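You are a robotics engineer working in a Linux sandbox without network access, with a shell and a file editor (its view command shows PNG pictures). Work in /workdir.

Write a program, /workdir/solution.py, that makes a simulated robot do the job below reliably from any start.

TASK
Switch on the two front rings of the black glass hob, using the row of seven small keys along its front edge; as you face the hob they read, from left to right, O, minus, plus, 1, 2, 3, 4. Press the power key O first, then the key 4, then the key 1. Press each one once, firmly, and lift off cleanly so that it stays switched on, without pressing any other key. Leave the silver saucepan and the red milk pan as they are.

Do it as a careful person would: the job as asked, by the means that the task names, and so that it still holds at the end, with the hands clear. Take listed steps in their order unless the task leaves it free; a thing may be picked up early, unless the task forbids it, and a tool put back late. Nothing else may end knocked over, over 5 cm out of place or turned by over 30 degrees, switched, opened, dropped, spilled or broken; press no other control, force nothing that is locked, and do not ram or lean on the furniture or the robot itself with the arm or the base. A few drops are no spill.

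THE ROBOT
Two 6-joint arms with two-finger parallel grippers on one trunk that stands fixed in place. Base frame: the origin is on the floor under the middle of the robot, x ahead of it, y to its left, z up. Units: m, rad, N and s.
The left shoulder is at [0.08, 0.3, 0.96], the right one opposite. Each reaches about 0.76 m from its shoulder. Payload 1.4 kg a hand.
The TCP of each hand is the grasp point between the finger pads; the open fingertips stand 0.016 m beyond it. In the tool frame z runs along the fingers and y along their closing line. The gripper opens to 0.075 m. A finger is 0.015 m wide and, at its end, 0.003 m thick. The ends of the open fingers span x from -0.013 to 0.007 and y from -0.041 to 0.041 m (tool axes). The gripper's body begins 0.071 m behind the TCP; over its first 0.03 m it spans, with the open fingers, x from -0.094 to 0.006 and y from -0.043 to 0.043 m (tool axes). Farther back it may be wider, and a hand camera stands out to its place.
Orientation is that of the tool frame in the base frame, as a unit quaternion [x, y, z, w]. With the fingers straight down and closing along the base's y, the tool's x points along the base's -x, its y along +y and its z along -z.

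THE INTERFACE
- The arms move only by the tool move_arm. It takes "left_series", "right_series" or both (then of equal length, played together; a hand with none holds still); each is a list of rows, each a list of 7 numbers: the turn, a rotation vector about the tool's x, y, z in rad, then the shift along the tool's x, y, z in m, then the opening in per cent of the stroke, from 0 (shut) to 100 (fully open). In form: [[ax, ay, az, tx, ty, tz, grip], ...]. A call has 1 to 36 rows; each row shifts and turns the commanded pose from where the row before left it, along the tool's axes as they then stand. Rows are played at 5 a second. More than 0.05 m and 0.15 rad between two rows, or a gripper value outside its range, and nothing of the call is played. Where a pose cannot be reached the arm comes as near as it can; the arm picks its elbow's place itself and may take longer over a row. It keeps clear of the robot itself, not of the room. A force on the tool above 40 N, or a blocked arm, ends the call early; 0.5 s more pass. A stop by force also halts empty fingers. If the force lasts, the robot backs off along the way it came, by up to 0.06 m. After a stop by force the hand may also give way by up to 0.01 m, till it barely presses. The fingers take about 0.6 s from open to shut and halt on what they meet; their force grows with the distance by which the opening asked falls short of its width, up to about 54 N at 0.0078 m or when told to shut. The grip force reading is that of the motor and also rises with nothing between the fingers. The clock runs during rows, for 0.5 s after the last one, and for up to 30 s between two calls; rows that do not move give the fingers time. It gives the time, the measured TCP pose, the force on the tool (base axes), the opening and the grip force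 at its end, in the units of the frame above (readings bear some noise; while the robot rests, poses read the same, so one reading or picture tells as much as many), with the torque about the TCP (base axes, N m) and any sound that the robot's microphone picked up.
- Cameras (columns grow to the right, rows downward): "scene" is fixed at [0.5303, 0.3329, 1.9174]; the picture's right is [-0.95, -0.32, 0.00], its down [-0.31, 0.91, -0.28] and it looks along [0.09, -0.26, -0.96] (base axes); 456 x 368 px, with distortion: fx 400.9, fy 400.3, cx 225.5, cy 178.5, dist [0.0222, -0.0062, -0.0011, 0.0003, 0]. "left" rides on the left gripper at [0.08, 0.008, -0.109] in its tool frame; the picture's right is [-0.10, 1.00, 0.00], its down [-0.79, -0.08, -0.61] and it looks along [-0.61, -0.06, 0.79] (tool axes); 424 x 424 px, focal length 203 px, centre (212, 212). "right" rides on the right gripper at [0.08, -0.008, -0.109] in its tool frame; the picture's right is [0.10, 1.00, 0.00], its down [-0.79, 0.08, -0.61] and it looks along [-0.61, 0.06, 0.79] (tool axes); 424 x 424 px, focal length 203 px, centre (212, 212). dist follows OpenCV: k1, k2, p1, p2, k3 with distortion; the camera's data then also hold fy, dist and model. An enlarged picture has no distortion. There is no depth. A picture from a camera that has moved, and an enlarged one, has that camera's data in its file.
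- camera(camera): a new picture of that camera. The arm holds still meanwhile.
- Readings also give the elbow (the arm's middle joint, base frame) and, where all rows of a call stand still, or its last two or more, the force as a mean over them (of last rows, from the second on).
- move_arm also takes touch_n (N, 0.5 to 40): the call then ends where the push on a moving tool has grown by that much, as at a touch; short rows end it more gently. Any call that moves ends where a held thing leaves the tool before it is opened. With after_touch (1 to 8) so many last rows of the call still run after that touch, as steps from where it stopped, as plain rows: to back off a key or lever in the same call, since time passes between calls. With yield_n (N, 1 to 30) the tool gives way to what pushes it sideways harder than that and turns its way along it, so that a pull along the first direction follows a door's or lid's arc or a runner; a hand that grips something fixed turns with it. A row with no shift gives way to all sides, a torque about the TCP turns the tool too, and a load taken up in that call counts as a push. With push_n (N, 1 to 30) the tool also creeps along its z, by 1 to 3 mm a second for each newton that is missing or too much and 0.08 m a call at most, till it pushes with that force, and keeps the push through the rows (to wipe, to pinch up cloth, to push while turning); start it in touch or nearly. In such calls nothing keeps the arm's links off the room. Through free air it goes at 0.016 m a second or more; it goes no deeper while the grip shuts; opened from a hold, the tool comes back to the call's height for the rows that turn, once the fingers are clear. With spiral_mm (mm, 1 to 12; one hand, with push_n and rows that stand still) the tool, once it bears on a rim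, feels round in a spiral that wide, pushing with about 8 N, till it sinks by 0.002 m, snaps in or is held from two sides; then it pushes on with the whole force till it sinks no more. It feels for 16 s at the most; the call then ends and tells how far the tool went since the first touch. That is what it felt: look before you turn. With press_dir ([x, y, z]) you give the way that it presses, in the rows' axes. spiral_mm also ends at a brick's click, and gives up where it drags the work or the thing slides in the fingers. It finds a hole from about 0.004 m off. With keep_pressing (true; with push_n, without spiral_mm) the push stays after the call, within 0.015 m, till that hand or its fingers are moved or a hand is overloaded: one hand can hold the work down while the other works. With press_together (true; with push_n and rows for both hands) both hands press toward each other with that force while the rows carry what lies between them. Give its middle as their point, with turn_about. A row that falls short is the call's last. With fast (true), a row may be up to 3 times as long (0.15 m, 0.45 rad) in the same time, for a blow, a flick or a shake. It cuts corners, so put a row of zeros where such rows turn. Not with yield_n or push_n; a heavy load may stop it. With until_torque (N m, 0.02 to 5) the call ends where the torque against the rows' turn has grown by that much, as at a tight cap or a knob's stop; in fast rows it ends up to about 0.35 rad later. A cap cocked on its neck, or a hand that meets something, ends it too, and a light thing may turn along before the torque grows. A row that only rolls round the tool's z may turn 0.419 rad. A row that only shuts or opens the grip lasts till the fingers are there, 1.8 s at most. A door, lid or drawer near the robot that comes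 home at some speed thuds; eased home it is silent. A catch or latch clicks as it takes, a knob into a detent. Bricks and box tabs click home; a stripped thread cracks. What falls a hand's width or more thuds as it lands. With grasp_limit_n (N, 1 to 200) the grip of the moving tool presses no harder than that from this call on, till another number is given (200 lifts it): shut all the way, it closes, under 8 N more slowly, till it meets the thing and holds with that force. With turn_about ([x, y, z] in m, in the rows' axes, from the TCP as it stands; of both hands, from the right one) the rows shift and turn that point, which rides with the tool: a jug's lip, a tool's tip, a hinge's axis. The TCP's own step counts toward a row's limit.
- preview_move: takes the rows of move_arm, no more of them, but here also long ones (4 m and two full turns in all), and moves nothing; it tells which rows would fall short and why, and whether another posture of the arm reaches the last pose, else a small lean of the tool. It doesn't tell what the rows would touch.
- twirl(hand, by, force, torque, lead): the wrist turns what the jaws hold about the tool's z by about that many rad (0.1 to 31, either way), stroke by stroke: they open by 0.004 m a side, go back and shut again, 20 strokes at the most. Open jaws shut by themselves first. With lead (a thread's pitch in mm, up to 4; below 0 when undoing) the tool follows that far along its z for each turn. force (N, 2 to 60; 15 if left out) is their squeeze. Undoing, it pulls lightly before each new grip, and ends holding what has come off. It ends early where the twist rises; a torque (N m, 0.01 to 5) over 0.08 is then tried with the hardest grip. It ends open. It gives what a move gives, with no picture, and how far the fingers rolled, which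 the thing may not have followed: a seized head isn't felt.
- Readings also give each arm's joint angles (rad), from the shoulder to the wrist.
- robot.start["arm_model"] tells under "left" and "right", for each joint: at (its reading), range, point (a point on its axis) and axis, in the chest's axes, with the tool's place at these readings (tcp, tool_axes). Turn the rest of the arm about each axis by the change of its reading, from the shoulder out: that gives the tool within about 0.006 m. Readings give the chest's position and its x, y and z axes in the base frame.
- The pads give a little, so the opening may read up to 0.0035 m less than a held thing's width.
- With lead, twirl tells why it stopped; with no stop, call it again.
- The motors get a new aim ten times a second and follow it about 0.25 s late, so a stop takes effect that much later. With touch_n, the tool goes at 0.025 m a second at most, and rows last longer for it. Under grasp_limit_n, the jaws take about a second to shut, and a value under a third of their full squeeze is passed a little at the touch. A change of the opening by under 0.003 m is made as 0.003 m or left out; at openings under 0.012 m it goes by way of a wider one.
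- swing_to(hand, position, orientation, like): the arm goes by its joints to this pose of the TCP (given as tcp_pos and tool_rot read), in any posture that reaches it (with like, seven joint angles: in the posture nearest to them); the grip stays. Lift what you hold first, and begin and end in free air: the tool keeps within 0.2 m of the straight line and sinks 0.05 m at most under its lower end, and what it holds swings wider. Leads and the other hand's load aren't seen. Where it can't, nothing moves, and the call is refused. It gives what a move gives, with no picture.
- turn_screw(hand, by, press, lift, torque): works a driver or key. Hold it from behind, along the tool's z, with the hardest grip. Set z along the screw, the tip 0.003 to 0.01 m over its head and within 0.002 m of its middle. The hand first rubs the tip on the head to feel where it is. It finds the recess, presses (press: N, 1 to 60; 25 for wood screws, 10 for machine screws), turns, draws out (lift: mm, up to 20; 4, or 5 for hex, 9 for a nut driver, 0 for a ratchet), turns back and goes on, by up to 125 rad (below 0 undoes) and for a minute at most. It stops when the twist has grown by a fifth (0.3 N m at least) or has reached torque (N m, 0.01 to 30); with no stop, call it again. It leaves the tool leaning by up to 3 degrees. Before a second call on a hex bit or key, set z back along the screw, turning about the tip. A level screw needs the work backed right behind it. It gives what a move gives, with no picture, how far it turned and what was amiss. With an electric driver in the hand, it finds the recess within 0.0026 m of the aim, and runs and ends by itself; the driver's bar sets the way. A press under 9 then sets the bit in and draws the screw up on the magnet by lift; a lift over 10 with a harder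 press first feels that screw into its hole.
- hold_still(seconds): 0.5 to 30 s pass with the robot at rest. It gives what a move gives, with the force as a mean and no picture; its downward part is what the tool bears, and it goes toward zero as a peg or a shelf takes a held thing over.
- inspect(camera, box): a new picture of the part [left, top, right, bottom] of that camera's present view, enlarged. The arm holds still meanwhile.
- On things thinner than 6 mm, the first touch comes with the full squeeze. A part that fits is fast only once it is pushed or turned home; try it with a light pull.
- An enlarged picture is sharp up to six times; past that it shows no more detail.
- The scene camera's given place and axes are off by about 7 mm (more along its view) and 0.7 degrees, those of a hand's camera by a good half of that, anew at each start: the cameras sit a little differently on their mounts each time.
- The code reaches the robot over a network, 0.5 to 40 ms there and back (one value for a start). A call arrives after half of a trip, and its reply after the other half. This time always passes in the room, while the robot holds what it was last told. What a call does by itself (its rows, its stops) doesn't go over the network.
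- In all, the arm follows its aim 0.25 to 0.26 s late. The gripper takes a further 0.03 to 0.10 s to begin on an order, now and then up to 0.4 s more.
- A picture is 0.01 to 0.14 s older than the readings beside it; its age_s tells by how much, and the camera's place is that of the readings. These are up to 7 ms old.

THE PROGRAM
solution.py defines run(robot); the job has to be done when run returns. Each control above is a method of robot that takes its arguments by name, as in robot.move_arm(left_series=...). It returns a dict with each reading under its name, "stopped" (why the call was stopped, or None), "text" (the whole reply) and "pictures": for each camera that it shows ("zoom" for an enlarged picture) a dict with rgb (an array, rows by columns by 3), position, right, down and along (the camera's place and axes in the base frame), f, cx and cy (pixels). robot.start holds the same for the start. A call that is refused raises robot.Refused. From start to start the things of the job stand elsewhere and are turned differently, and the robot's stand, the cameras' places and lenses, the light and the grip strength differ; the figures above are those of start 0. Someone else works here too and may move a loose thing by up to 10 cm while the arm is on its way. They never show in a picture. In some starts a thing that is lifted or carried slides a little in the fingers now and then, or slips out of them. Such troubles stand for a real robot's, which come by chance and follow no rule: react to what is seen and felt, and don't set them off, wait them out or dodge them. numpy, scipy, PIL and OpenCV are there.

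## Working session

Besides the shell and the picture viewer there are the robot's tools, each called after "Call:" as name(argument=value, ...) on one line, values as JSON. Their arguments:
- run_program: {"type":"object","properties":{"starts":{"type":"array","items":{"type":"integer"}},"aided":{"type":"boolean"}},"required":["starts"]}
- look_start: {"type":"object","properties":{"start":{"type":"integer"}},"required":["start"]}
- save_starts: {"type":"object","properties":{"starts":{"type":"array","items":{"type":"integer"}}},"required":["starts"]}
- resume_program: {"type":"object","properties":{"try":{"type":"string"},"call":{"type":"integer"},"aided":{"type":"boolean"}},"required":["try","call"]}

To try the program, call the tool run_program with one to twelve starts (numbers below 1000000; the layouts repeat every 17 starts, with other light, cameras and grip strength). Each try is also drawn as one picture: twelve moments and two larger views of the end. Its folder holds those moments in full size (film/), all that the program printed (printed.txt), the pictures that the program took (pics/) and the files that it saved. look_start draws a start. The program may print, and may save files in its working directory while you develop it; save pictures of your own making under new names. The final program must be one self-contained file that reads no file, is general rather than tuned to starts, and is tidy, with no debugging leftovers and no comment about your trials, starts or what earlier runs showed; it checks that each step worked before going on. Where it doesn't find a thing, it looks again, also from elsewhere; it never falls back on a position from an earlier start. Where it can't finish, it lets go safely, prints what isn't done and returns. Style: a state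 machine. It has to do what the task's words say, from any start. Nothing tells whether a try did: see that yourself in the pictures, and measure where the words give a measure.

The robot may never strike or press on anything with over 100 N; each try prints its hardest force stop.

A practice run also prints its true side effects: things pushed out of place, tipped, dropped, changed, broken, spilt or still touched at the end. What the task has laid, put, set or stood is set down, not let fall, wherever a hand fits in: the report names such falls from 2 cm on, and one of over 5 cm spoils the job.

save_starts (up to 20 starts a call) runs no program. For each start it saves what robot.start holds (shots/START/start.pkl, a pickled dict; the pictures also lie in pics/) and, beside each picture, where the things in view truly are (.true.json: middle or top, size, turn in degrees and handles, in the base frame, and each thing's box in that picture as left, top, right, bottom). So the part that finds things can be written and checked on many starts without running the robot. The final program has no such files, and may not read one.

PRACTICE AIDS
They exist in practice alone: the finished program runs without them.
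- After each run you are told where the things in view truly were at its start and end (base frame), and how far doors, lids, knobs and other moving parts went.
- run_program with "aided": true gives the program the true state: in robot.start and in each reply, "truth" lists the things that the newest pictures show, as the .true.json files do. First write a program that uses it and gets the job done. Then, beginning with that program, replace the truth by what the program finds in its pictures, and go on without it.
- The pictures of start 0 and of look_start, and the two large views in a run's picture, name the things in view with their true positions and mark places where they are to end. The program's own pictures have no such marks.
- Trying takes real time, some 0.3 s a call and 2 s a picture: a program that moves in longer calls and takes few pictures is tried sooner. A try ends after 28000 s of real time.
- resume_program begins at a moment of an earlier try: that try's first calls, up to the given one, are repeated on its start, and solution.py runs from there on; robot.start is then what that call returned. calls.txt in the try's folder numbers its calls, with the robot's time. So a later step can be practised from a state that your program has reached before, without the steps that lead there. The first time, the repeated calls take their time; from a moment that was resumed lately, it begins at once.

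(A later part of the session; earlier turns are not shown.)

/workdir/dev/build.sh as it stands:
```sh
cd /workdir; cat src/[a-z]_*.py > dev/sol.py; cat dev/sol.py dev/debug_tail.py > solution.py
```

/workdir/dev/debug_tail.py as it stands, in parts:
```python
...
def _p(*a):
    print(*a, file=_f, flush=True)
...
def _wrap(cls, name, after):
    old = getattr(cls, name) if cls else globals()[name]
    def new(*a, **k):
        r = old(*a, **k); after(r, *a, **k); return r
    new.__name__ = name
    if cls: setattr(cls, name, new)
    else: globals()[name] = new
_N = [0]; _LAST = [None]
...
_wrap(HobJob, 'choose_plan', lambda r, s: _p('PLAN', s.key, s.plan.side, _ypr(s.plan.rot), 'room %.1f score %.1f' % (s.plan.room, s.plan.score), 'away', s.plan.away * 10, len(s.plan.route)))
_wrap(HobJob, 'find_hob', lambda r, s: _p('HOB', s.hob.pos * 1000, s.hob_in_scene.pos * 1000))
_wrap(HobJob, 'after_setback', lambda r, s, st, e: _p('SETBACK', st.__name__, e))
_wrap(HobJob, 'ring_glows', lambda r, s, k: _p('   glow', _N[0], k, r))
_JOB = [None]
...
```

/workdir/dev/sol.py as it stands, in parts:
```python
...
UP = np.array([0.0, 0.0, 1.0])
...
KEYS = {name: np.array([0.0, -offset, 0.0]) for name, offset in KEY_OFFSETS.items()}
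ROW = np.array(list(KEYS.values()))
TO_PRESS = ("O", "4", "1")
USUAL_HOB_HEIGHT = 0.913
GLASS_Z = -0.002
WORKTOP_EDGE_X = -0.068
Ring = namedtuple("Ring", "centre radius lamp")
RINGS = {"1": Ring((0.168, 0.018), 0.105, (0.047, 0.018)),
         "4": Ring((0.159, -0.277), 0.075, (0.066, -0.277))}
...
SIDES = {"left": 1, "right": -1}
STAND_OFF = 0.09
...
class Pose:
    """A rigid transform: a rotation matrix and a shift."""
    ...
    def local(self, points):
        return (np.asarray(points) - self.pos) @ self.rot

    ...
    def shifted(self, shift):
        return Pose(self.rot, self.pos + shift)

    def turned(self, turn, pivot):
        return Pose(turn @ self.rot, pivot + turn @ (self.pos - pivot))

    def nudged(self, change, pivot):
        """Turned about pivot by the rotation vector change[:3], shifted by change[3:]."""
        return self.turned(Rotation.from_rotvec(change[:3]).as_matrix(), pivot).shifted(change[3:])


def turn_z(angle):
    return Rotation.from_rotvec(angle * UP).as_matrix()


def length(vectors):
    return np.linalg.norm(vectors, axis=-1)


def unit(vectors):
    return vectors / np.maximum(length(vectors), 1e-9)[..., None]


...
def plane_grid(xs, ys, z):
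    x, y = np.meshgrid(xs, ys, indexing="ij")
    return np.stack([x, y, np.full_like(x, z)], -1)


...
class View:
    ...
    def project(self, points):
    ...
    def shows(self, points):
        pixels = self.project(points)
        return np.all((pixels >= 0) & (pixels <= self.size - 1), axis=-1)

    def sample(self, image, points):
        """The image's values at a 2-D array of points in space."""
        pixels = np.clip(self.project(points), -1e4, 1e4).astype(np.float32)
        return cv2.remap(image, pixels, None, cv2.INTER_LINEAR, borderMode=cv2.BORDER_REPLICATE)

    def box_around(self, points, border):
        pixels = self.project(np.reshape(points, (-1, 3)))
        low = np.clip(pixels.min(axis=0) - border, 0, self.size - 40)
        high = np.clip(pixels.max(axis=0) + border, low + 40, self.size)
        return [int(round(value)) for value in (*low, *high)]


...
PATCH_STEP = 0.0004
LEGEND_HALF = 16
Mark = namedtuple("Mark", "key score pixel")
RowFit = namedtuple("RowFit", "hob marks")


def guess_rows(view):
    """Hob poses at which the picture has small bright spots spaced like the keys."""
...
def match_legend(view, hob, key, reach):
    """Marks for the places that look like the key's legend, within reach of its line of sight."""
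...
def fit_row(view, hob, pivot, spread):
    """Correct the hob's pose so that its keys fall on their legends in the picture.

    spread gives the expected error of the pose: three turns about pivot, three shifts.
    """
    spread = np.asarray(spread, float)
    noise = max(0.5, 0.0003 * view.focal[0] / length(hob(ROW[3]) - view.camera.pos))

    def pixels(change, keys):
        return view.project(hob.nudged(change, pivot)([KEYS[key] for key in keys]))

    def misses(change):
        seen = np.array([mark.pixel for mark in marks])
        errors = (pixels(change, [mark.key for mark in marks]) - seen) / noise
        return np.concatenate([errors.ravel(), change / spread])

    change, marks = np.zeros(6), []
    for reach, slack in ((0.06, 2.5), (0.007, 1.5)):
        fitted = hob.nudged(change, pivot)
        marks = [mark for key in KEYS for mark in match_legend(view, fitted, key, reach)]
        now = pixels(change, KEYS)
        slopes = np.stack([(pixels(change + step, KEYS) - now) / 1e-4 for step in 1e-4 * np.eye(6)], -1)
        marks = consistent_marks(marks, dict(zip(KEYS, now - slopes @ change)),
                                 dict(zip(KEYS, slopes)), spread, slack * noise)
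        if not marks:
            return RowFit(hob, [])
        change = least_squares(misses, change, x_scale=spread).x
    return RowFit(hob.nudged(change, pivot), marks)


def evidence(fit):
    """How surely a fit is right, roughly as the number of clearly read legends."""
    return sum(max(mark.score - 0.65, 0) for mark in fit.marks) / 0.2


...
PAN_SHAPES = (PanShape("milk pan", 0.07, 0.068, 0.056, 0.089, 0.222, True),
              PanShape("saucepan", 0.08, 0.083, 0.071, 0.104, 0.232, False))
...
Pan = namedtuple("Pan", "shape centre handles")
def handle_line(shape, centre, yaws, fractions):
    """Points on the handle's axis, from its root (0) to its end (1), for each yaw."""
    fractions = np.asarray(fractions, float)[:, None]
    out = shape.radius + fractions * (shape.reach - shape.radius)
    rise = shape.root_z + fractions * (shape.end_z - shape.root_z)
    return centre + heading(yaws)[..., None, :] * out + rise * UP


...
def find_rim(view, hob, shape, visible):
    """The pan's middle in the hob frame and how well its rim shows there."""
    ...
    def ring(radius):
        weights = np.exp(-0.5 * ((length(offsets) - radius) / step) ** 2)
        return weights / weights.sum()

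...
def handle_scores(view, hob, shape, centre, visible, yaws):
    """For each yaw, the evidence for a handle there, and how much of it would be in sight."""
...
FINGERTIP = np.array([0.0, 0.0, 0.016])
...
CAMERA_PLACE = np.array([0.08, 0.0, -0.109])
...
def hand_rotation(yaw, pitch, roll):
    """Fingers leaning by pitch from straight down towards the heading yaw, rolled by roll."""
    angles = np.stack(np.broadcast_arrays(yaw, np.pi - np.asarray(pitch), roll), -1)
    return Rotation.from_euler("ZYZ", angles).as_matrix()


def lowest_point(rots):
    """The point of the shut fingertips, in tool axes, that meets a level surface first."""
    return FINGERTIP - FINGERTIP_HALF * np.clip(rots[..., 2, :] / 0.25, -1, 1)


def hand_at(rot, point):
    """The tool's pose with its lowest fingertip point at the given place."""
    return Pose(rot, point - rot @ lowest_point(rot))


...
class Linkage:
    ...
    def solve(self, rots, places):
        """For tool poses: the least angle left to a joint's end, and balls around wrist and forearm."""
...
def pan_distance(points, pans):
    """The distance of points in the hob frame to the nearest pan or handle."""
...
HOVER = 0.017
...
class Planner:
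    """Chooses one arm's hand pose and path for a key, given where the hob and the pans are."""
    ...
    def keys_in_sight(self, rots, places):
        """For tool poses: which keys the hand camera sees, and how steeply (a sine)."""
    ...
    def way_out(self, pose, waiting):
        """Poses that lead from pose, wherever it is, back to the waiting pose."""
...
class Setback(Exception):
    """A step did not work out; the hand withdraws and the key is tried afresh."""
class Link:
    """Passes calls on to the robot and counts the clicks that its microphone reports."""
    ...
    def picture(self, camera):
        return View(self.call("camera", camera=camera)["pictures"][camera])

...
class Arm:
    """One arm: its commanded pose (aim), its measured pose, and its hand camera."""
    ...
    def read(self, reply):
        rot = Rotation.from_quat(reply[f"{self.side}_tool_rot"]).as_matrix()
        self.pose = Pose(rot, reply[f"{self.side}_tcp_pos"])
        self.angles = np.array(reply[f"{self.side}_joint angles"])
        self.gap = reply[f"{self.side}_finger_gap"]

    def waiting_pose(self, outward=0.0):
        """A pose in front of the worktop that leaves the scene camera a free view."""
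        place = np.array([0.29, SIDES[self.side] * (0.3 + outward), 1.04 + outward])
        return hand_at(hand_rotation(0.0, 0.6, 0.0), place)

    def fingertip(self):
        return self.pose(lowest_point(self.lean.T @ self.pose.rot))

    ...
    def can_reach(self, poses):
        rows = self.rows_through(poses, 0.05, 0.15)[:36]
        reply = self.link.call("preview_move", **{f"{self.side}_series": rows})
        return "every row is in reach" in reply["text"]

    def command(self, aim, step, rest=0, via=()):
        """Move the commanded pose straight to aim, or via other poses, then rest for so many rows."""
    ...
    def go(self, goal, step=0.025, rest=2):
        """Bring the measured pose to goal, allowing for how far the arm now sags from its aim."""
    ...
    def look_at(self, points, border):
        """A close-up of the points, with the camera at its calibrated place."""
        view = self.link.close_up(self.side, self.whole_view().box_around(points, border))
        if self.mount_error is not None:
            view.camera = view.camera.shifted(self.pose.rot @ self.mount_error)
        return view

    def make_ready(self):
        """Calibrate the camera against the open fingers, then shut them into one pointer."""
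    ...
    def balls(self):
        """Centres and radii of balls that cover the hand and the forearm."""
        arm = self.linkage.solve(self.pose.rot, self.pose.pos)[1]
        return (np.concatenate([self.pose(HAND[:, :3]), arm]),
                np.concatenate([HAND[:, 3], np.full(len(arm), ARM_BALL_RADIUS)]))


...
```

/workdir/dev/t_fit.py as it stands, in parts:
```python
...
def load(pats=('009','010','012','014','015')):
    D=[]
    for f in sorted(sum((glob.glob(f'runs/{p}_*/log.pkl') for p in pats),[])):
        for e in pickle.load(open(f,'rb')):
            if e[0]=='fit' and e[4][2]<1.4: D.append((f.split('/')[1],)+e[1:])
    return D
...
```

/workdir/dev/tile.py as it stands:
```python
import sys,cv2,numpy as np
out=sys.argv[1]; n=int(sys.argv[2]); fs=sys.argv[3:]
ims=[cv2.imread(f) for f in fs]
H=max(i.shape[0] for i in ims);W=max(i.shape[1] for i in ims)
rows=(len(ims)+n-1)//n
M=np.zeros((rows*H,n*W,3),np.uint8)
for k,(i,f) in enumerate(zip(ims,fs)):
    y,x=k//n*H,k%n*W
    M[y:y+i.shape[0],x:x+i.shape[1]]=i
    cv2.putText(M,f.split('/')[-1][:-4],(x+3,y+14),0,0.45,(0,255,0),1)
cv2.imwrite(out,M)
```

View /tmp/t2.png

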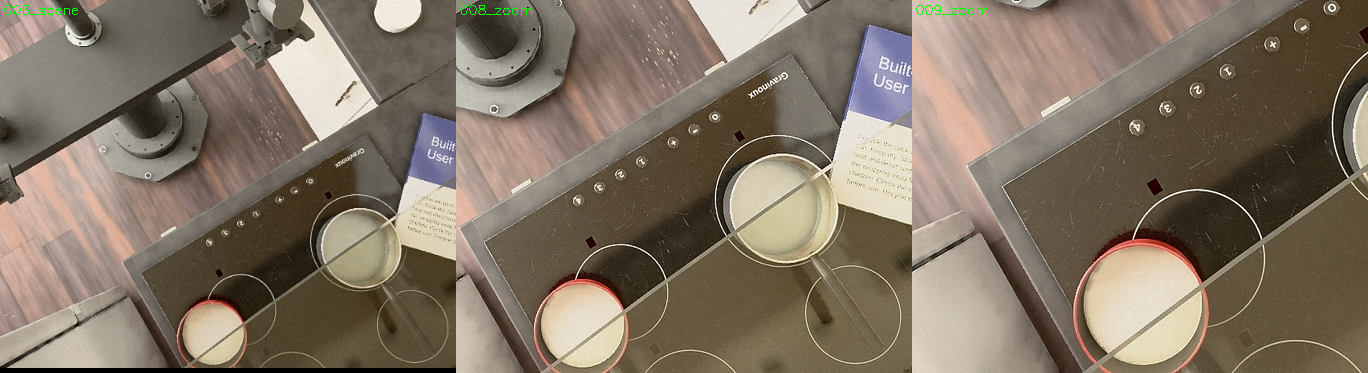

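```bash
cd /workdir && ls runs | tail -10 && cat src/h_job.py
```

```text
015_start135
016_start122
017_start134
017_start136
017_start140
017_start141
017_start143
017_start144
017_start145
017_start146


# ---------------------------------------------------------------- the job

TRIES_PER_KEY = 6
PRESS_FORCES = (8.0, 10.0, 15.0, 22.0)
PRESS_STEP = 0.0025


class HobJob:
    """The state machine: each state is a method that returns the next state."""

    def __init__(self, robot):
        self.link = Link(robot)
        self.arms = {side: Arm(self.link, side, robot.start) for side in SIDES}
        self.scene = View(robot.start["pictures"]["scene"])
        self.hob_in_scene = None     # the hob as the scene camera places it
        self.hob = None              # the level hob that the arms steer by
        self.pans = []
        self.to_press = list(TO_PRESS)
        self.tries = 0
        self.silent_presses = 0
        self.failed_plans = []
        self.plan = None
        self.sighted = False         # whether the hand camera has seen the keys on this approach
        self.arm = None              # the arm that is out at the hob, if any

    @property
    def key(self):
        return self.to_press[0]

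    @property
    def target(self):
        return self.hob(KEYS[self.key])

    def run(self):
        state = self.clear_view
        while state is not None:
            try:
                state = state()
            except Setback as setback:
                state = self.after_setback(state, setback)

    def after_setback(self, state, setback):
        print(f"{state.__name__}: {setback}")
        self.tries += 1
        if self.plan is not None and state != self.withdraw:
            self.failed_plans.append(self.plan)
        if self.tries > TRIES_PER_KEY + 2 or state == self.report:
            return self.report if state != self.report else None
        return self.withdraw if self.arm is not None else self.next_step

    # ---- states

    def clear_view(self):
        """Draw both hands back from the worktop, out of the scene camera's way."""
        for arm in self.arms.values():
            waiting = arm.waiting_pose()
            if arm.pose.pos[0] > waiting.pos[0] + 0.05:
                arm.go(arm.pose.shifted((-0.04, 0.0, 0.02)), rest=0)
            arm.go(waiting)
        return self.next_step

    def next_step(self):
        self.plan = None
        if not self.to_press or self.tries >= TRIES_PER_KEY:
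            return self.report
        return self.find_hob if self.hob is None or self.tries else self.find_pans

    def find_hob(self):
        """Find the row of keys; if need be, with the arms elsewhere and with the hand cameras."""
        for outward in (0.0, 0.08):
            for arm in self.arms.values():
                if outward or length(arm.pose.pos - arm.waiting_pose().pos) > 0.04:
                    arm.go(arm.waiting_pose(outward))
            for camera in ("scene", *SIDES):
                fit = self.row_seen_by(camera)
                if fit is not None:
                    self.hob_in_scene = fit.hob
                    middle = fit.hob(ROW[3])
                    middle[2] = (middle[2] + USUAL_HOB_HEIGHT) / 2
                    rot = turn_z(np.arctan2(-fit.hob.rot[0, 1], fit.hob.rot[1, 1]))
                    self.hob = Pose(rot, middle - rot @ ROW[3])
                    for arm in self.arms.values():
                        arm.lean = np.eye(3)
                    return self.find_pans
        raise Setback("the row of keys is nowhere to be seen")

    def find_pans(self):
        pans = self.look_for_pans()
        if None in pans:
            for arm in self.arms.values():
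                arm.go(arm.waiting_pose(0.08 * (self.tries % 2 == 0)))
            pans = self.look_for_pans()
        if None in pans:
            raise Setback("a pan is nowhere to be seen")
        self.pans = [self.with_handle(pan) for pan in pans]
        return self.choose_plan

    def choose_plan(self):
        """Take the best way to the key that the robot, too, finds within reach."""
        plans = [plan for arm in self.arms.values() for plan in self.planner(arm).plans(self.key, arm.pose)]

        def rating(plan):
            return plan.score - 0.5 * sum(plan.side == old.side and np.allclose(plan.rot, old.rot, atol=0.2)
                                          for old in self.failed_plans)

        for plan in sorted(plans, key=rating, reverse=True):
            arm = self.arms[plan.side]
            if arm.can_reach(plan.route + [hand_at(plan.rot, self.target - 0.03 * UP)]):
                arm.make_ready()
                self.plan, self.arm, self.sighted = plan, arm, False
                return self.travel
        raise Setback(f"there is no free way to key {self.key}")

    def travel(self):
        """Go to the stand-off pose, short of the key and clear of the pans."""
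        for pose in self.plan.route:
            if self.pans_have_moved():
                return self.withdraw
            self.arm.go(pose)
        return self.close_in

    def close_in(self):
        """Approach in two stages, looking at the keys and the pans before each."""
        for distance in (0.4 * STAND_OFF, 0.0):
            self.sight_key()
            if self.pans_have_moved():
                return self.withdraw
            self.arm.go(self.hover_pose().shifted(distance * self.plan.away), step=0.012)
        return self.take_aim

    def take_aim(self):
        """See that the fingertips hover over the key, and steer them there if they do not."""
        for _ in range(4):
            if self.link.clicks % 2:
                return self.withdraw
            self.sight_key()
            miss = self.target + HOVER * UP - self.arm.fingertip()
            if length(miss[:2]) < 0.006 and miss[2] < 0.006:
                return self.press
            miss[2] = max(miss[2], 0.0) + 0.004
            self.arm.command(self.arm.aim.shifted(miss), 0.004, rest=2)
        raise Setback(f"the fingertips do not settle over key {self.key}")

    def press(self):
        """Press in one steady stroke and lift off; a tap, or a halt half way, may switch the key twice.

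        The aim goes as far beyond the key as the joints give under the wanted force, so that
        the fingertips push straight down and do not slide.
        """
        arm, hover, clicks = self.arm, self.arm.aim, self.link.clicks
        touching = hover.shifted(self.target - arm.fingertip())
        force = PRESS_FORCES[min(self.silent_presses, len(PRESS_FORCES) - 1)]
        give = arm.linkage.give(arm.angles, self.target, force * UP)
        arm.command(touching.nudged(-give, touching(FINGERTIP)), PRESS_STEP,
                    via=[touching.shifted(0.5 * HOVER * UP), touching])
        arm.command(hover.shifted(0.005 * UP), 0.012, rest=1, via=[touching])
        if self.link.clicks == clicks:
            self.silent_presses += 1
            raise Setback(f"key {self.key} did not click")
        if self.link.clicks % 2 == 0:
            raise Setback(f"key {self.key} bounced and is off again")
        return self.withdraw

    def withdraw(self):
        """Back out to the waiting pose along the roomiest way."""
        arm = self.arm
        self.pans_have_moved()
        for pose in self.planner(arm).way_out(arm.pose, arm.waiting_pose()):
            arm.go(pose, step=0.02, rest=0)
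        self.arm = None
        return self.confirm

    def confirm(self):
        """Tick the key off if it clicked, and see that its ring glows; the power key has only its click."""
        if self.link.clicks % 2:
            key = self.to_press.pop(0)
            self.link.clicks, self.tries, self.silent_presses, self.failed_plans = 0, 0, 0, []
            print(f"key {key} clicked")
            if key in RINGS:
                print(f"ring {key} glows" if self.ring_glows(key) else f"ring {key} is not seen to glow yet")
        return self.next_step

    def report(self):
        dark = [key for key in RINGS if key not in self.to_press and not self.ring_glows(key)]
        if self.to_press:
            print("NOT DONE: keys not pressed:", ", ".join(self.to_press))
        if dark:
            print("NOT DONE: pressed, but not seen to glow: ring", ", ".join(dark))
        if self.arm is not None:
            print(f"NOT DONE: the {self.arm.side} hand could not be drawn clear")
        if not (self.to_press or dark or self.arm):
            print("done: both front rings are on and the hands are clear")
        return None

    # ---- looking

    def planner(self, arm):
        return Planner(arm.side, arm.linkage, self.hob, self.pans)

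    def hover_pose(self):
        """The planned pose over the key, making up for the hand's lean where the joints allow."""
        place = self.target + HOVER * UP
        rot = self.arm.lean @ self.plan.rot
        upright = Pose(rot, place - rot @ lowest_point(self.plan.rot))
        slack = self.arm.linkage.solve(upright.rot, upright.pos)[0]
        return upright if slack > 0.08 else hand_at(self.plan.rot, place)

    def row_seen_by(self, camera):
        """The best fit of the row of keys in that camera's view, or None if it is doubtful."""
        whole = self.link.picture(camera)
        guesses = guess_rows(whole)
        fits = []
        for guess in guesses:
            if not fits or not view.shows(guess(ROW)).all():
                view = self.link.close_up(camera, whole.box_around(guess(ROW), 22))
            fits.append(fit_row(view, guess, guess(ROW[3]), (0.01, 0.01, 0.03, 0.01, 0.01, 0.015)))
            if evidence(fits[-1]) > 5:
                break
        best = max(fits, key=evidence)
        return best if evidence(best) > 3 else None

    def sight_key(self):
        """Measure with the hand camera how the hand leans and where the key lies from the fingertips."""
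        arm, place = self.arm, KEYS[self.key]
        in_sight = self.planner(arm).keys_in_sight(arm.pose.rot[None], arm.pose.pos[None])[0][0]
        nearest = ROW[np.argsort(length(ROW - place) + ~in_sight)[:3]]
        prior = self.hob.turned(arm.lean, arm.fingertip())
        turn, shift, border, needed = (0.02, 0.004, 30, 1.0) if self.sighted else (0.06, 0.012, 50, 1.8)
        for points in ([place, *nearest], ROW):
            view = arm.look_at(prior(points), border)
            fit = fit_row(view, prior, view.camera.pos, (turn,) * 3 + (shift,) * 3)
            if evidence(fit) > needed:
                arm.lean = fit.hob.rot @ self.hob.rot.T
                self.hob = fit.hob.turned(arm.lean.T, arm.fingertip())
                self.sighted = True
                return
            border += 30
        raise Setback(f"the hand camera does not make out key {self.key}")

    def scene_close_up(self, points):
        """A close-up of points in the hob frame, and a mask of the pixels that no arm covers."""
        view = self.link.close_up("scene", self.scene.box_around(self.hob_in_scene(points), 4))
        visible = np.ones(view.white.shape, np.float32)
        for arm in self.arms.values():
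            centres, radii = arm.balls()
            centres = self.hob_in_scene(self.hob.local(centres))
            sizes = view.focal[0] * (radii + 0.015) / length(centres - view.camera.pos)
            for (u, v), size in zip(view.project(centres), sizes):
                cv2.circle(visible, (int(u), int(v)), int(size), 0.0, -1)
        return view, visible

    def look_for_pans(self):
        """Each pan, as yet without its handle, or None where its rim is not made out."""
        view, visible = self.scene_close_up(plane_grid((-0.04, 0.42), (-0.44, 0.16), 0.06))
        rims = [find_rim(view, self.hob_in_scene, shape, visible) for shape in PAN_SHAPES]
        return [Pan(shape, centre, None) if score > 0.25 else None
                for shape, (centre, score) in zip(PAN_SHAPES, rims)]

    def with_handle(self, pan):
        """The pan with every direction in which its handle may well point."""
        yaws = np.radians(np.arange(360.0))
        ends = handle_line(pan.shape, pan.centre, yaws[::10], (1.0,))
        view, visible = self.scene_close_up(ends)
        scores, seen = handle_scores(view, self.hob_in_scene, pan.shape, pan.centre, visible, yaws)
        tops = np.flatnonzero(scores >= np.max([np.roll(scores, n) for n in range(-8, 9)], axis=0))
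        likely = tops[scores[tops] >= min(0.7 * scores.max(), scores.max() - 0.15)]
        if scores.max() < 0.45:
            likely = np.union1d(likely, 10 * np.flatnonzero(seen[::10] < 0.4))
        return pan._replace(handles=yaws[likely])

    def pans_have_moved(self):
        """Look at the pans again and take in any change."""
        moved = False
        for n, (old, new) in enumerate(zip(self.pans, self.look_for_pans())):
            if new is not None and length(new.centre - old.centre) > 0.006:
                print(f"the {old.shape.name} has been moved")
                self.pans[n], moved = self.with_handle(new), True
        self.tries += 0.5 * moved
        return moved

    def ring_glows(self, key):
        """Whether the ring or its display shows bright red where no pan hides it."""
        ring = RINGS[key]
        across = np.linspace(-1.0, 1.0, 60)
        square = plane_grid(across, across, 0.0)
        patches = ((*ring.centre, GLASS_Z) + ring.radius * square, (*ring.lamp, GLASS_Z) + 0.007 * square)
        view, visible = self.scene_close_up(np.array(patches))
        camera = self.hob_in_scene.local(view.camera.pos)
        for patch, least_share in zip(patches, (0.01, 0.15)):
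            rays = patch[..., None, :] + np.linspace(0, 0.14, 15)[:, None] * unit(camera - patch)[..., None, :]
            free = pan_distance(rays, self.pans).min(axis=-1) > 0.006
            red, green, _ = np.moveaxis(view.sample(view.rgb, self.hob_in_scene(patch)), -1, 0)
            glow = (red > 140) & (red > 1.5 * green) & free & (view.sample(visible, self.hob_in_scene(patch)) > 0)
            if glow.mean() > least_share:
                return True
        return False


def run(robot):
    HobJob(robot).run()
```

```bash
cd /workdir && mkdir -p dev/v2 && cp src/*.py dev/debug_tail.py dev/sol.py dev/v2/ && rm src/h_job.py && cat > src/h_look.py <<'E'


# ---------------------------------------------------------------- overlooking the hob

class Lookout:
    """A camera that overlooks the whole hob, and the hob's pose as that camera places it.

    cover() gives the balls of the arms that may hide things, in the hob frame.
    """

    def __init__(self, link, camera, cover):
        self.link, self.camera, self.cover = link, camera, cover
        self.whole = link.picture(camera)
        self.hob = None

    def find_row(self, hints):
        """Place the hob by its row of keys, trying the hinted poses first; tell whether it worked."""
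        fixed = self.camera == "scene"
        fits, view = [], None
        for guess in hints + guess_rows(self.whole):
            if view is None or not view.shows(guess(ROW)).all():
                box = self.whole.box_around(guess(ROW), 22 if fixed else 40)
                view = self.link.close_up(self.camera, box)
            if fixed:
                fits.append(fit_row(view, guess, guess(ROW[3]), (0.01, 0.01, 0.03, 0.01, 0.01, 0.015)))
            else:
                fits.append(fit_row(view, guess, view.camera.pos, FIRST_LOOK_SPREAD))
            if evidence(fits[-1]) > 5:
                break
        best = max(fits, key=evidence)
        self.hob = best.hob if evidence(best) > 3 else None
        return self.hob is not None

    def level_hob(self):
        """The hob's pose, made level and drawn towards a hob's usual height."""
        middle = self.hob(ROW[3])
        middle[2] = (middle[2] + USUAL_HOB_HEIGHT) / 2
        rot = turn_z(np.arctan2(-self.hob.rot[0, 1], self.hob.rot[1, 1]))
        return Pose(rot, middle - rot @ ROW[3])

    def close_up(self, points):
        """A close-up of points in the hob frame, and a mask of the pixels that no arm covers."""
        view = self.link.close_up(self.camera, self.whole.box_around(self.hob(points), 4))
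        visible = np.ones(view.white.shape, np.float32)
        centres, radii = self.cover()
        centres = self.hob(centres)
        depths = view.camera.local(centres)[:, 2]
        for (u, v), radius, depth in zip(view.project(centres), radii, depths):
            if depth > 0.2:
                size = view.focal[0] * (radius + 0.015) / depth
                cv2.circle(visible, (int(u), int(v)), int(size), 0.0, -1)
        return view, visible

    def find_pans(self):
        """The pans whose rims are made out, by name, as yet without their handles."""
        view, visible = self.close_up(plane_grid((-0.04, 0.42), (-0.44, 0.16), 0.06))
        rims = {shape: find_rim(view, self.hob, shape, visible) for shape in PAN_SHAPES}
        return {shape.name: Pan(shape, centre, None)
                for shape, (centre, score) in rims.items() if score > 0.25}

    def with_handle(self, pan):
        """The pan with every direction in which its handle may well point."""
        yaws = np.radians(np.arange(360.0))
        view, visible = self.close_up(handle_line(pan.shape, pan.centre, yaws[::10], (1.0,)))
        scores, seen = handle_scores(view, self.hob, pan.shape, pan.centre, visible, yaws)
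        tops = np.flatnonzero(scores >= np.max([np.roll(scores, n) for n in range(-8, 9)], axis=0))
        likely = tops[scores[tops] >= min(0.7 * scores.max(), scores.max() - 0.15)]
        if scores.max() < 0.45:
            likely = np.union1d(likely, 10 * np.flatnonzero(seen[::10] < 0.4))
        return pan._replace(handles=yaws[likely])

    def ring_glows(self, ring, pans):
        """Whether the ring or its display shows bright red where no pan hides it."""
        across = np.linspace(-1.0, 1.0, 60)
        square = plane_grid(across, across, 0.0)
        patches = np.array([(*ring.centre, GLASS_Z) + ring.radius * square,
                            (*ring.display, GLASS_Z) + 0.007 * square])
        view, visible = self.close_up(patches)
        camera = self.hob.local(view.camera.pos)
        lengths = np.linspace(0.0, 0.14, 15)[:, None, None, None]
        for patch, margin, least_share in zip(patches, (0.006, 0.003), (0.01, 0.08)):
            free = pan_distance(patch + lengths * unit(camera - patch), pans).min(axis=0) > margin
            free &= view.sample(visible, self.hob(patch)) > 0
            red, green, _ = np.moveaxis(view.sample(view.rgb, self.hob(patch)), -1, 0)
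            if np.mean(free & (red > 140) & (red > 1.4 * green)) > least_share:
                return True
        return False
E
cat > src/i_job.py <<'E'


# ---------------------------------------------------------------- the job

SETBACKS_PER_KEY = 6
PRESS_FORCES = (8.0, 10.0, 15.0, 22.0)   # N: for the first press, and after each silent one
PRESS_STEP = 0.0025                      # m a row


class HobJob:
    """The state machine: each state is a method that returns the next state."""

    def __init__(self, robot):
        self.link = Link(robot)
        self.arms = {side: Arm(self.link, side, robot.start) for side in SIDES}
        self.scene = None            # the scene camera's lookout
        self.hob = None              # the level hob that the arms steer by
        self.pans = {}
        self.to_press = list(TO_PRESS)
        self.glowing = set()
        self.arm = None              # the arm that is out at the hob, if any
        self.plan = None
        self.sighted = False         # whether its camera has seen the keys on this approach
        self.begin_key()

    def begin_key(self):
        self.link.clicks = 0         # each click switches the key over, so an odd count means on
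        self.setbacks = 0
        self.silent_presses = 0
        self.failed_plans = []

    @property
    def key(self):
        return self.to_press[0]

    @property
    def target(self):
        return self.hob(KEYS[self.key])

    def run(self):
        state = self.next_step
        while state is not None:
            try:
                state = state()
            except Setback as setback:
                print(f"{state.__name__}: {setback}")
                state = self.recover

    # ---- states

    def next_step(self):
        if self.setbacks >= SETBACKS_PER_KEY:
            return self.report
        if not self.to_press:
            return self.check_rings
        return self.clear_view

    def clear_view(self):
        """See that both hands wait in front of the worktop, out of the scene camera's way."""
        for arm in self.arms.values():
            waiting = arm.waiting_pose()
            if arm.pose.pos[0] > waiting.pos[0] + 0.05:
                arm.go(arm.pose.shifted((-0.04, 0.0, 0.02)), rest=0)
            if length(arm.pose.pos - waiting.pos) > 0.03:
                arm.go(waiting)
        return self.survey

    def survey(self):
        """Find the keys and both pans; what the scene camera misses, a raised hand looks for."""
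        self.pans = {}
        if self.hob is None or self.setbacks:
            self.hob = None
            self.scene = Lookout(self.link, "scene", self.arm_balls)
        self.look_from(self.scene)
        for arm in self.arms.values():
            if len(self.pans) < len(PAN_SHAPES):
                arm.go(arm.lookout_pose(self.setbacks))
                self.look_from(Lookout(self.link, arm.side, self.arm_balls))
                arm.go(arm.waiting_pose())
        if self.hob is None:
            raise Setback("the row of keys is nowhere to be seen")
        if len(self.pans) < len(PAN_SHAPES):
            raise Setback("a pan is nowhere to be seen")
        if self.scene.hob is None:
            self.scene.hob = self.hob
        return self.choose_plan

    def choose_plan(self):
        """Take the best way to the key that the robot, too, finds within reach."""
        def rating(plan):
            alike = [old for old in self.failed_plans
                     if old.side == plan.side and np.allclose(old.rot, plan.rot, atol=0.2)]
            return plan.score - 0.5 * len(alike)

        plans = [plan for arm in self.arms.values() for plan in self.planner(arm).plans(self.key, arm.pose)]
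        for plan in sorted(plans, key=rating, reverse=True):
            arm = self.arms[plan.side]
            if arm.can_reach(plan.route + [hand_at(plan.rot, self.target - 0.03 * UP)]):
                arm.make_ready()
                self.plan, self.arm, self.sighted = plan, arm, False
                return self.travel
        raise Setback(f"there is no free way to key {self.key}")

    def travel(self):
        """Go to the stand-off pose, short of the key and clear of the pans."""
        for pose in self.plan.route:
            self.require_pans_in_place()
            self.arm.go(pose)
        return self.close_in

    def close_in(self):
        """Approach in two stages, looking at the keys and the pans before each."""
        for distance in (0.4 * STAND_OFF, 0.0):
            self.sight_key()
            self.require_pans_in_place()
            self.arm.go(self.hover_pose().shifted(distance * self.plan.away), step=0.012)
        return self.take_aim

    def take_aim(self):
        """See that the fingertips hover over the key, and steer them there if they do not."""
        for _ in range(4):
            if self.link.clicks % 2:
                return self.withdraw
            self.sight_key()
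            miss = self.target + HOVER * UP - self.arm.fingertip()
            if length(miss[:2]) < 0.006 and miss[2] < 0.006:
                return self.press
            miss[2] = max(miss[2], 0.0) + 0.004
            self.arm.command(self.arm.aim.shifted(miss), 0.004, rest=2)
        raise Setback(f"the fingertips do not settle over key {self.key}")

    def press(self):
        """Press in one steady stroke and lift off; a tap or a halt half way may switch the key twice.

        The aim goes as far beyond the key as the joints give under the wanted force, so that
        the fingertips push straight down and do not slide.
        """
        arm, hover, clicks = self.arm, self.arm.aim, self.link.clicks
        touching = hover.shifted(self.target - arm.fingertip())
        force = PRESS_FORCES[min(self.silent_presses, len(PRESS_FORCES) - 1)]
        give = arm.linkage.give(arm.angles, self.target, force * UP)
        try:
            arm.command(touching.nudged(-give, touching(FINGERTIP)), PRESS_STEP,
                        via=[touching.shifted(0.5 * HOVER * UP), touching])
        finally:
            arm.command(hover.shifted(0.005 * UP), 0.012, rest=1, via=[touching])
        if self.link.clicks == clicks:
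            self.silent_presses += 1
            raise Setback(f"key {self.key} did not click")
        if self.link.clicks % 2 == 0:
            raise Setback(f"key {self.key} bounced and is off again")
        return self.withdraw

    def withdraw(self):
        """Back out to the waiting pose along the roomiest way."""
        arm, self.plan = self.arm, None
        self.follow_pans()
        for pose in self.planner(arm).way_out(arm.pose, arm.waiting_pose()):
            arm.go(pose, step=0.02, rest=0)
        self.arm = None
        return self.confirm

    def confirm(self):
        """Tick the key off if it has clicked on, and look at its ring; the power key has none."""
        if self.link.clicks % 2:
            key = self.to_press.pop(0)
            self.begin_key()
            print(f"key {key} clicked on")
            if key in RINGS and self.scene.ring_glows(RINGS[key], self.pans.values()):
                print(f"ring {key} glows")
        return self.next_step

    def recover(self):
        """After a setback, draw the hand back if it is out, then begin the key afresh."""
        self.setbacks += 1
        if self.plan is not None:
            self.failed_plans.append(self.plan)
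        if self.arm is not None and self.setbacks <= SETBACKS_PER_KEY + 2:
            return self.withdraw
        return self.next_step

    def check_rings(self):
        """See that both rings glow now that the hands are clear; if need be, from a raised hand."""
        def look(lookout):
            self.glowing |= {key for key, ring in RINGS.items()
                             if lookout.ring_glows(ring, self.pans.values())}

        look(self.scene)
        for arm in self.arms.values():
            if len(self.glowing) < len(RINGS):
                arm.go(arm.lookout_pose())
                lookout = Lookout(self.link, arm.side, self.arm_balls)
                if lookout.find_row([self.hob]):
                    look(lookout)
                arm.go(arm.waiting_pose())
        return self.report

    def report(self):
        faults = [f"key {key} is not pressed" for key in self.to_press]
        faults += [f"ring {key} is not seen to glow" for key in RINGS if key not in self.glowing]
        if self.arm is not None:
            faults.append(f"the {self.arm.side} hand is not clear of the hob")
        print("NOT DONE: " + "; ".join(faults) if faults else "done: both front rings are on")
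        return None

    # ---- helpers

    def planner(self, arm):
        return Planner(arm.side, arm.linkage, self.hob, list(self.pans.values()))

    def arm_balls(self):
        centres, radii = zip(*(arm.balls() for arm in self.arms.values()))
        return self.hob.local(np.concatenate(centres)), np.concatenate(radii)

    def look_from(self, lookout):
        """Take in what is still unknown of the hob and the pans."""
        if lookout.hob is None and not lookout.find_row([] if self.hob is None else [self.hob]):
            return
        if self.hob is None:
            self.hob = lookout.level_hob()
            for arm in self.arms.values():
                arm.lean = np.eye(3)
        for name, pan in lookout.find_pans().items():
            if name not in self.pans:
                self.pans[name] = lookout.with_handle(pan)

    def follow_pans(self):
        """Look at the pans again, take in any change, and name those that have moved."""
        moved = {name: self.scene.with_handle(pan) for name, pan in self.scene.find_pans().items()
                 if length(pan.centre - self.pans[name].centre) > 0.008}
        self.pans.update(moved)
        return list(moved)

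    def require_pans_in_place(self):
        for name in self.follow_pans():
            raise Setback(f"the {name} is not where it was")

    def hover_pose(self):
        """The planned pose over the key, making up for the hand's lean where the joints allow."""
        place = self.target + HOVER * UP
        rot = self.arm.lean @ self.plan.rot
        righted = Pose(rot, place - rot @ lowest_point(self.plan.rot))
        slack = self.arm.linkage.solve(righted.rot, righted.pos)[0]
        return righted if slack > 0.08 else hand_at(self.plan.rot, place)

    def sight_key(self):
        """Measure with the hand camera how the hand leans and where the key lies from its tip."""
        arm, place = self.arm, KEYS[self.key]
        in_sight = self.planner(arm).keys_in_sight(arm.pose.rot[None], arm.pose.pos[None])[0][0]
        nearest = ROW[np.argsort(length(ROW - place) + ~in_sight)[:3]]
        prior = self.hob.turned(arm.lean, arm.fingertip())
        spread, border, needed = (NEXT_LOOK_SPREAD, 30, 1.0) if self.sighted else (FIRST_LOOK_SPREAD, 50, 1.8)
        for points, more in (([place, *nearest], 0), (ROW, 30)):
            view = arm.look_at(prior(points), border + more)
            fit = fit_row(view, prior, view.camera.pos, spread)
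            if evidence(fit) > needed:
                arm.lean = fit.hob.rot @ self.hob.rot.T
                self.hob = fit.hob.turned(arm.lean.T, arm.fingertip())
                self.sighted = True
                return
        raise Setback(f"the hand camera does not make out key {self.key}")


def run(robot):
    HobJob(robot).run()
E
python - <<'E'
p='src/a_head.py'; s=open(p).read()
s=s.replace('"centre radius lamp"','"centre radius display"'); open(p,'w').write(s)
p='src/c_row.py'; s=open(p).read()
s=s.replace('''LEGEND_HALF = 16
''','''LEGEND_HALF = 16
# How far a hand camera may misplace the hob: three turns about the camera, three shifts.
FIRST_LOOK_SPREAD = (0.06,) * 3 + (0.012,) * 3
NEXT_LOOK_SPREAD = (0.02,) * 3 + (0.004,) * 3
''')
s=s.replace('''    for reach, slack in ((0.06, 2.5), (0.007, 1.5)):
        fitted = hob.nudged(change, pivot)
        marks = [mark for key in KEYS for mark in match_legend(view, fitted, key, reach)]
''','''    wide = np.maximum(2.5 * (spread[:3].max() * length(hob(ROW) - pivot) + spread[3:].max()), 0.04)
    for reaches, slack in ((wide, 2.5), (np.full(len(KEYS), 0.007), 1.5)):
        fitted = hob.nudged(change, pivot)
        marks = [mark for key, reach in zip(KEYS, reaches) for mark in match_legend(view, fitted, key, reach)]
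''')
open(p,'w').write(s)
p='src/g_arm.py'; s=open(p).read()
a=s.index('    def waiting_pose'); b=s.index('    def fingertip')
s=s[:a]+'''    def waiting_pose(self):
        """A pose in front of the worktop that leaves the scene camera a free view."""
        return hand_at(hand_rotation(0.0, 0.6, 0.0), np.array([0.29, SIDES[self.side] * 0.3, 1.04]))

    def lookout_pose(self, variant=0):
        """One of a few raised poses from which the hand camera overlooks the hob."""
        inward = 0.06 * (variant % 3)
        place = np.array([0.38, SIDES[self.side] * (0.28 - inward), 1.22])
        return hand_at(hand_rotation(-SIDES[self.side] * 0.3, 0.6, 0.0), place)

'''+s[b:]
open(p,'w').write(s)

p='dev/debug_tail.py'; s=open(p).read()
s=s.replace("_wrap(HobJob, 'find_hob', lambda r, s: _p('HOB', s.hob.pos * 1000, s.hob_in_scene.pos * 1000))","_wrap(HobJob, 'survey', lambda r, s: _p('HOB', s.hob.pos * 1000, [(n, s.hob(p.centre)[:2] * 1000, np.degrees(p.handles)[:6]) for n, p in s.pans.items()]))")
s=s.replace("_wrap(HobJob, 'after_setback', lambda r, s, st, e: _p('SETBACK', st.__name__, e))","_wrap(Setback, '__init__', lambda r, s, e: _p('SETBACK', e))")
s=s.replace("_wrap(HobJob, 'ring_glows', lambda r, s, k: _p('   glow', _N[0], k, r))","_wrap(Lookout, 'ring_glows', lambda r, s, k, p: _p('   glow', _N[0], s.camera, k.radius, r))")
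open(p,'w').write(s)
E
cat > dev/blind_tail.py <<'E'

# ======== DEV ONLY: exercise the hand-camera lookouts and compare with the scene camera ========
def run(robot):
    job = HobJob(robot)
    job.clear_view(); job.survey()
    ref = dict(job.pans); hob = job.hob
    for arm in job.arms.values():
        for variant in (0, 2):
            try: arm.go(arm.lookout_pose(variant))
            except Setback as e: _p('LOOK', arm.side, variant, e); continue
            look = Lookout(job.link, arm.side, job.arm_balls)
            unhinted = look.find_row([])
            if unhinted: _p('LOOK', arm.side, variant, 'unhinted err', (look.level_hob().pos - hob.pos) * 1000)
            if not look.find_row([hob]): _p('LOOK', arm.side, variant, 'no row'); continue
            for name, pan in look.find_pans().items():
                pan = look.with_handle(pan)
                _p('LOOK', arm.side, variant, unhinted, name, 'err', (pan.centre - ref[name].centre)[:2] * 1000, np.degrees(pan.handles)[:8], 'ref', np.degrees(ref[name].handles)[:3])
        arm.go(arm.waiting_pose())
    _pk.dump(_LOG, open('log.pkl', 'wb'))
E
sh dev/build.sh; cat dev/blind_tail.py >> solution.py; python -c "import solution"; rm -f dbg.txt; awk 'length>110' dev/sol.py
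```

```text
        for origin, axis, turn, stiffness in zip(self.points, self.axes, angles - self.angles, JOINT_STIFFNESS):
            view = self.look_at(self.pose([(0.006, y, z) for y in (-0.055, 0.055) for z in (-0.03, 0.02)]), 12)
```

```bash
cd /workdir && python - <<'E'
import sys,pickle; sys.path.insert(0,'dev')
from sol import *
st=pickle.load(open('shots/0/start.pkl','rb'))
for side in SIDES:
    a=Arm(None,side,st)
    for x,z,p in ((0.29,1.04,0.6),(0.38,1.22,0.6),(0.34,1.22,0.6),(0.34,1.18,0.6),(0.34,1.22,0.7),(0.34,1.15,0.6),(0.34,1.22,0.8)):
        P=hand_at(hand_rotation(-SIDES[side]*0.3,p,0.0),np.array([x,SIDES[side]*0.22,z]))
        sl,b=a.linkage.solve(P.rot,P.pos)
        print(side,x,z,p,round(float(sl),2),P(CAMERA_PLACE).round(2),b[-1].round(2))
E
```

```text
left 0.29 1.04 0.6 0.48 [0.16 0.26 1.1 ] [-0.03  0.33  1.2 ]
left 0.38 1.22 0.6 -0.37 [0.25 0.26 1.28] [0.18 0.27 1.2 ]
left 0.34 1.22 0.6 -0.44 [0.21 0.26 1.28] [0.16 0.27 1.21]
left 0.34 1.18 0.6 -0.07 [0.21 0.26 1.24] [0.09 0.29 1.22]
left 0.34 1.22 0.7 -0.19 [0.21 0.26 1.27] [0.11 0.29 1.22]
left 0.34 1.15 0.6 0.09 [0.21 0.26 1.21] [0.06 0.3  1.22]
left 0.34 1.22 0.8 0.02 [0.2  0.26 1.25] [0.06 0.3  1.22]
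right 0.29 1.04 0.6 0.48 [ 0.16 -0.26  1.1 ] [-0.03 -0.33  1.2 ]
right 0.38 1.22 0.6 -0.37 [ 0.25 -0.26  1.28] [ 0.18 -0.27  1.2 ]
right 0.34 1.22 0.6 -0.44 [ 0.21 -0.26  1.28] [ 0.16 -0.27  1.21]
right 0.34 1.18 0.6 -0.07 [ 0.21 -0.26  1.24] [ 0.09 -0.29  1.22]
right 0.34 1.22 0.7 -0.19 [ 0.21 -0.26  1.27] [ 0.11 -0.29  1.22]
right 0.34 1.15 0.6 0.09 [ 0.21 -0.26  1.21] [ 0.06 -0.3   1.22]
right 0.34 1.22 0.8 0.03 [ 0.2  -0.26  1.25] [ 0.06 -0.3   1.22]
```

```bash
cd /workdir && python - <<'E'
import sys,pickle; sys.path.insert(0,'dev')
from sol import *
st=pickle.load(open('shots/0/start.pkl','rb'))
side='left'
a=Arm(None,side,st)
for x,z,p in ((0.35,1.16,0.7),(0.35,1.17,0.75),(0.35,1.18,0.75),(0.35,1.18,0.8),(0.35,1.19,0.8)):
  for y in (0.28,0.16):
    P=hand_at(hand_rotation(-SIDES[side]*0.3,p,0.0),np.array([x,SIDES[side]*y,z]))
    sl,b=a.linkage.solve(P.rot,P.pos)
    print(side,x,y,z,p,round(float(sl),2),P(CAMERA_PLACE).round(2),b[-1].round(2))
E
sed -i 's/place = np.array(\[0.38, SIDES\[self.side\] \* (0.28 - inward), 1.22\])/place = np.array([0.35, SIDES[self.side] * (0.28 - inward), 1.17])/; s/hand_rotation(-SIDES\[self.side\] \* 0.3, 0.6, 0.0), place)/hand_rotation(-SIDES[self.side] * 0.3, 0.75, 0.0), place)/' src/g_arm.py; grep -n -A5 "def lookout_pose" src/g_arm.py; sh dev/build.sh; cat dev/blind_tail.py >> solution.py
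```

```text
left 0.35 0.28 1.16 0.7 0.16 [0.22 0.32 1.21] [0.04 0.3  1.22]
left 0.35 0.16 1.16 0.7 0.19 [0.22 0.2  1.21] [0.06 0.3  1.22]
left 0.35 0.28 1.17 0.75 0.18 [0.22 0.32 1.21] [0.03 0.3  1.22]
left 0.35 0.16 1.17 0.75 0.2 [0.22 0.2  1.21] [0.06 0.3  1.22]
left 0.35 0.28 1.18 0.75 0.13 [0.22 0.32 1.22] [0.04 0.3  1.22]
left 0.35 0.16 1.18 0.75 0.15 [0.22 0.2  1.22] [0.07 0.3  1.22]
left 0.35 0.28 1.18 0.8 0.21 [0.21 0.32 1.21] [0.03 0.3  1.22]
left 0.35 0.16 1.18 0.8 0.21 [0.21 0.2  1.21] [0.05 0.3  1.22]
left 0.35 0.28 1.19 0.8 0.16 [0.21 0.32 1.22] [0.04 0.3  1.22]
left 0.35 0.16 1.19 0.8 0.15 [0.21 0.2  1.22] [0.06 0.3  1.22]
57:    def lookout_pose(self, variant=0):
58-        """One of a few raised poses from which the hand camera overlooks the hob."""
59-        inward = 0.06 * (variant % 3)
60-        place = np.array([0.35, SIDES[self.side] * (0.28 - inward), 1.17])
61-        return hand_at(hand_rotation(-SIDES[self.side] * 0.3, 0.75, 0.0), place)
62-
```

Call:
run_program(starts=[136], aided=true)

```text
start 136: the program ran to its end; ended at 32 s after 35 calls; force stops 0; side effects: none; picture: runs/018_start136/film.png
truly, at the start (base frame, m): hob power key middle [0.554, 0.258, 0.911], slid to -0.0 (shut 0.0, open 0.002); hob four zone key middle [0.554, -0.002, 0.911], slid to -0.0 (shut 0.0, open 0.002); hob one zone key middle [0.554, 0.118, 0.911], slid to -0.0 (shut 0.0, open 0.002); hob two zone key middle [0.554, 0.078, 0.911], slid to -0.0 (shut 0.0, open 0.002); hob three zone key middle [0.554, 0.038, 0.911], slid to -0.0 (shut 0.0, open 0.002); hob plus key middle [0.554, 0.178, 0.911], slid to -0.0 (shut 0.0, open 0.002); hob minus key middle [0.554, 0.218, 0.911], slid to -0.0 (shut 0.0, open 0.002);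 milk pan middle [0.647, 0.047, 0.962], turned -178.0 degrees; saucepan middle [0.798, 0.256, 0.97], turned 0.0 degrees; oven function knob middle [0.498, 0.276, 0.8], turned to -0.0 degrees (shut 0.0, open 180.0); oven temperature knob middle [0.498, -0.022, 0.8], turned to -0.0 degrees (shut 0.0, open 260.0); oven manual middle [0.735, 0.515, 0.915], turned 42.0 degrees; fridge door middle [0.527, -0.665, 1.065], turned to 0.0 degrees (shut 0.0, open 100.0); oven door middle [0.517, 0.128, 0.509], turned to -0.0 degrees (shut 0.0, open 86.0)
truly, at the end (base frame, m): hob power key middle [0.554, 0.258, 0.911], slid to -0.0 (shut 0.0, open 0.002); hob four zone key middle [0.554, -0.002, 0.911], slid to -0.0 (shut 0.0, open 0.002); hob one zone key middle [0.554, 0.118, 0.911], slid to -0.0 (shut 0.0, open 0.002); hob two zone key middle [0.554, 0.078, 0.911], slid to -0.0 (shut 0.0, open 0.002); hob three zone key middle [0.554, 0.038, 0.911], slid to -0.0 (shut 0.0, open 0.002); hob plus key middle [0.554, 0.178, 0.911], slid to -0.0 (shut 0.0, open 0.002); hob minus key middle [0.554, 0.218, 0.911], slid to -0.0 (shut 0.0, open 0.002); milk pan middle [0.647, 0.047, 0.962], turned -178.0 degrees; saucepan middle [0.798, 0.256, 0.97], turned 0.0 degrees; oven temperature knob middle [0.498, -0.022, 0.8], turned to -0.0 degrees (shut 0.0, open 260.0); fridge door middle [0.527, -0.665, 1.065], turned to 0.0 degrees (shut 0.0, open 100.0)
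truly, parts that move: hob power key slides from 0 (shut) to 2 (open) mm: -0 at the start, -0 to -0 on the way, -0 at the end; hob four zone key slides from 0 (shut) to 2 (open) mm: -0 at the start, -0 to -0 on the way, -0 at the end; hob one zone key slides from 0 (shut) to 2 (open) mm: -0 at the start, -0 to -0 on the way, -0 at the end; hob two zone key slides from 0 (shut) to 2 (open) mm: -0 at the start, -0 to -0 on the way, -0 at the end; hob three zone key slides from 0 (shut) to 2 (open) mm: -0 at the start, -0 to -0 on the way, -0 at the end; hob plus key slides from 0 (shut) to 2 (open) mm: -0 at the start, -0 to -0 on the way, -0 at the end; hob minus key slides from 0 (shut) to 2 (open) mm: -0 at the start, -0 to -0 on the way, -0 at the end; oven function knob turns from 0 (shut) to 180 (open) degrees: -0 at the start, -0 to -0 on the way, -0 at the end
```

```bash
cd /workdir && grep -v " mv " runs/018_start136/dbg.txt | cut -c1-170; python dev/tile.py /tmp/t.png 4 $(ls runs/018_start136/pics/*.png | sed -n '9,11p;13p' ) $(ls runs/018_start136/pics/*_right.png | sed -n 2p)  $(ls runs/018_start136/pics/*.png | tail -3)
```

```text
   fit 6 f1100 O:0.96 -:0.97 +:0.97 4:0.95 2:0.95 3:0.95 1:0.95 rot [0.  0.  0.3]
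   rim 7 milk pan [ 168.5 -207.5] 0.69
   rim 7 saucepan [167.  -2.] 0.81
   handle 8 milk pan 182 1.20 2nd 0.26
   handle 9 saucepan 1 0.91 2nd 0.16
HOB [543.8 247.6 907.2] [('milk pan', array([713.5,  41.1]), array([182.])), ('saucepan', array([710.9, 246.6]), array([1.]))]
   fit 12 f451 -:0.96 +:0.97 O:0.96 1:0.97 3:0.96 4:0.96 2:0.96 rot [0.6 0.1 1.6]
LOOK left 0 unhinted err [17.4 22.7 -0. ]
   fit 13 f463 1:0.97 2:0.97 +:0.98 -:0.96 3:0.96 4:0.96 O:0.96 rot [ 1.  -0.8  2. ]
   rim 14 milk pan [185.   7.] 0.11
   rim 14 saucepan [147.5  -0.5] 0.41
   handle 15 saucepan 0 0.75 2nd 0.18
LOOK left 0 True saucepan err [-19.5   1.5] [0.] ref [1.]
   fit 18 f410 +:0.97 1:0.98 3:0.98 2:0.97 -:0.97 4:0.97 O:0.95 rot [0.2 0.1 1.4]
LOOK left 2 unhinted err [20.6 22.3  3.6]
   fit 19 f410 -:0.97 +:0.98 4:0.98 3:0.97 2:0.97 1:0.97 O:0.96 rot [ 0.7 -1.7  2. ]
   rim 20 milk pan [186.5  13. ] 0.10
   rim 20 saucepan [161.   -3.5] 0.52
   handle 21 saucepan 359 0.76 2nd 0.30
LOOK left 2 True saucepan err [-6.  -1.5] [359.] ref [1.]
   fit 25 f574 2:0.88 4:0.95 3:0.92 1:0.90 +:0.90 -:0.89 O:0.73 rot [ 0.3  0.2 -1. ]
LOOK right 0 unhinted err [23.4 11.5  7.4]
   fit 26 f552 O:0.75 4:0.94 3:0.91 +:0.90 1:0.89 -:0.89 2:0.88 rot [ 0.2 -1.2 -1.2]
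   rim 27 milk pan [ 168.5 -207.5] 0.21
   rim 27 saucepan [167.   -3.5] 0.57
   handle 28 saucepan 230 0.39 2nd 0.29
LOOK right 0 True saucepan err [ 0.  -1.5] [230. 274.] ref [1.]
   fit 31 f542 1:0.91 +:0.93 4:0.95 3:0.94 -:0.92 2:0.91 O:0.81 rot [ 1.1  0.2 -1.2]
LOOK right 2 unhinted err [20.  17.5 10.8]
   fit 32 f510 O:0.81 -:0.92 +:0.93 4:0.95 3:0.92 1:0.91 2:0.90 rot [ 1.4 -1.2 -1. ]
   rim 33 milk pan [ 170.  -207.5] 0.19
   rim 33 saucepan [168.5  -3.5] 0.44
   handle 34 saucepan 18 0.50 2nd 0.44
LOOK right 2 True saucepan err [ 1.5 -1.5] [ 18.  70. 352.] ref [1.]
```

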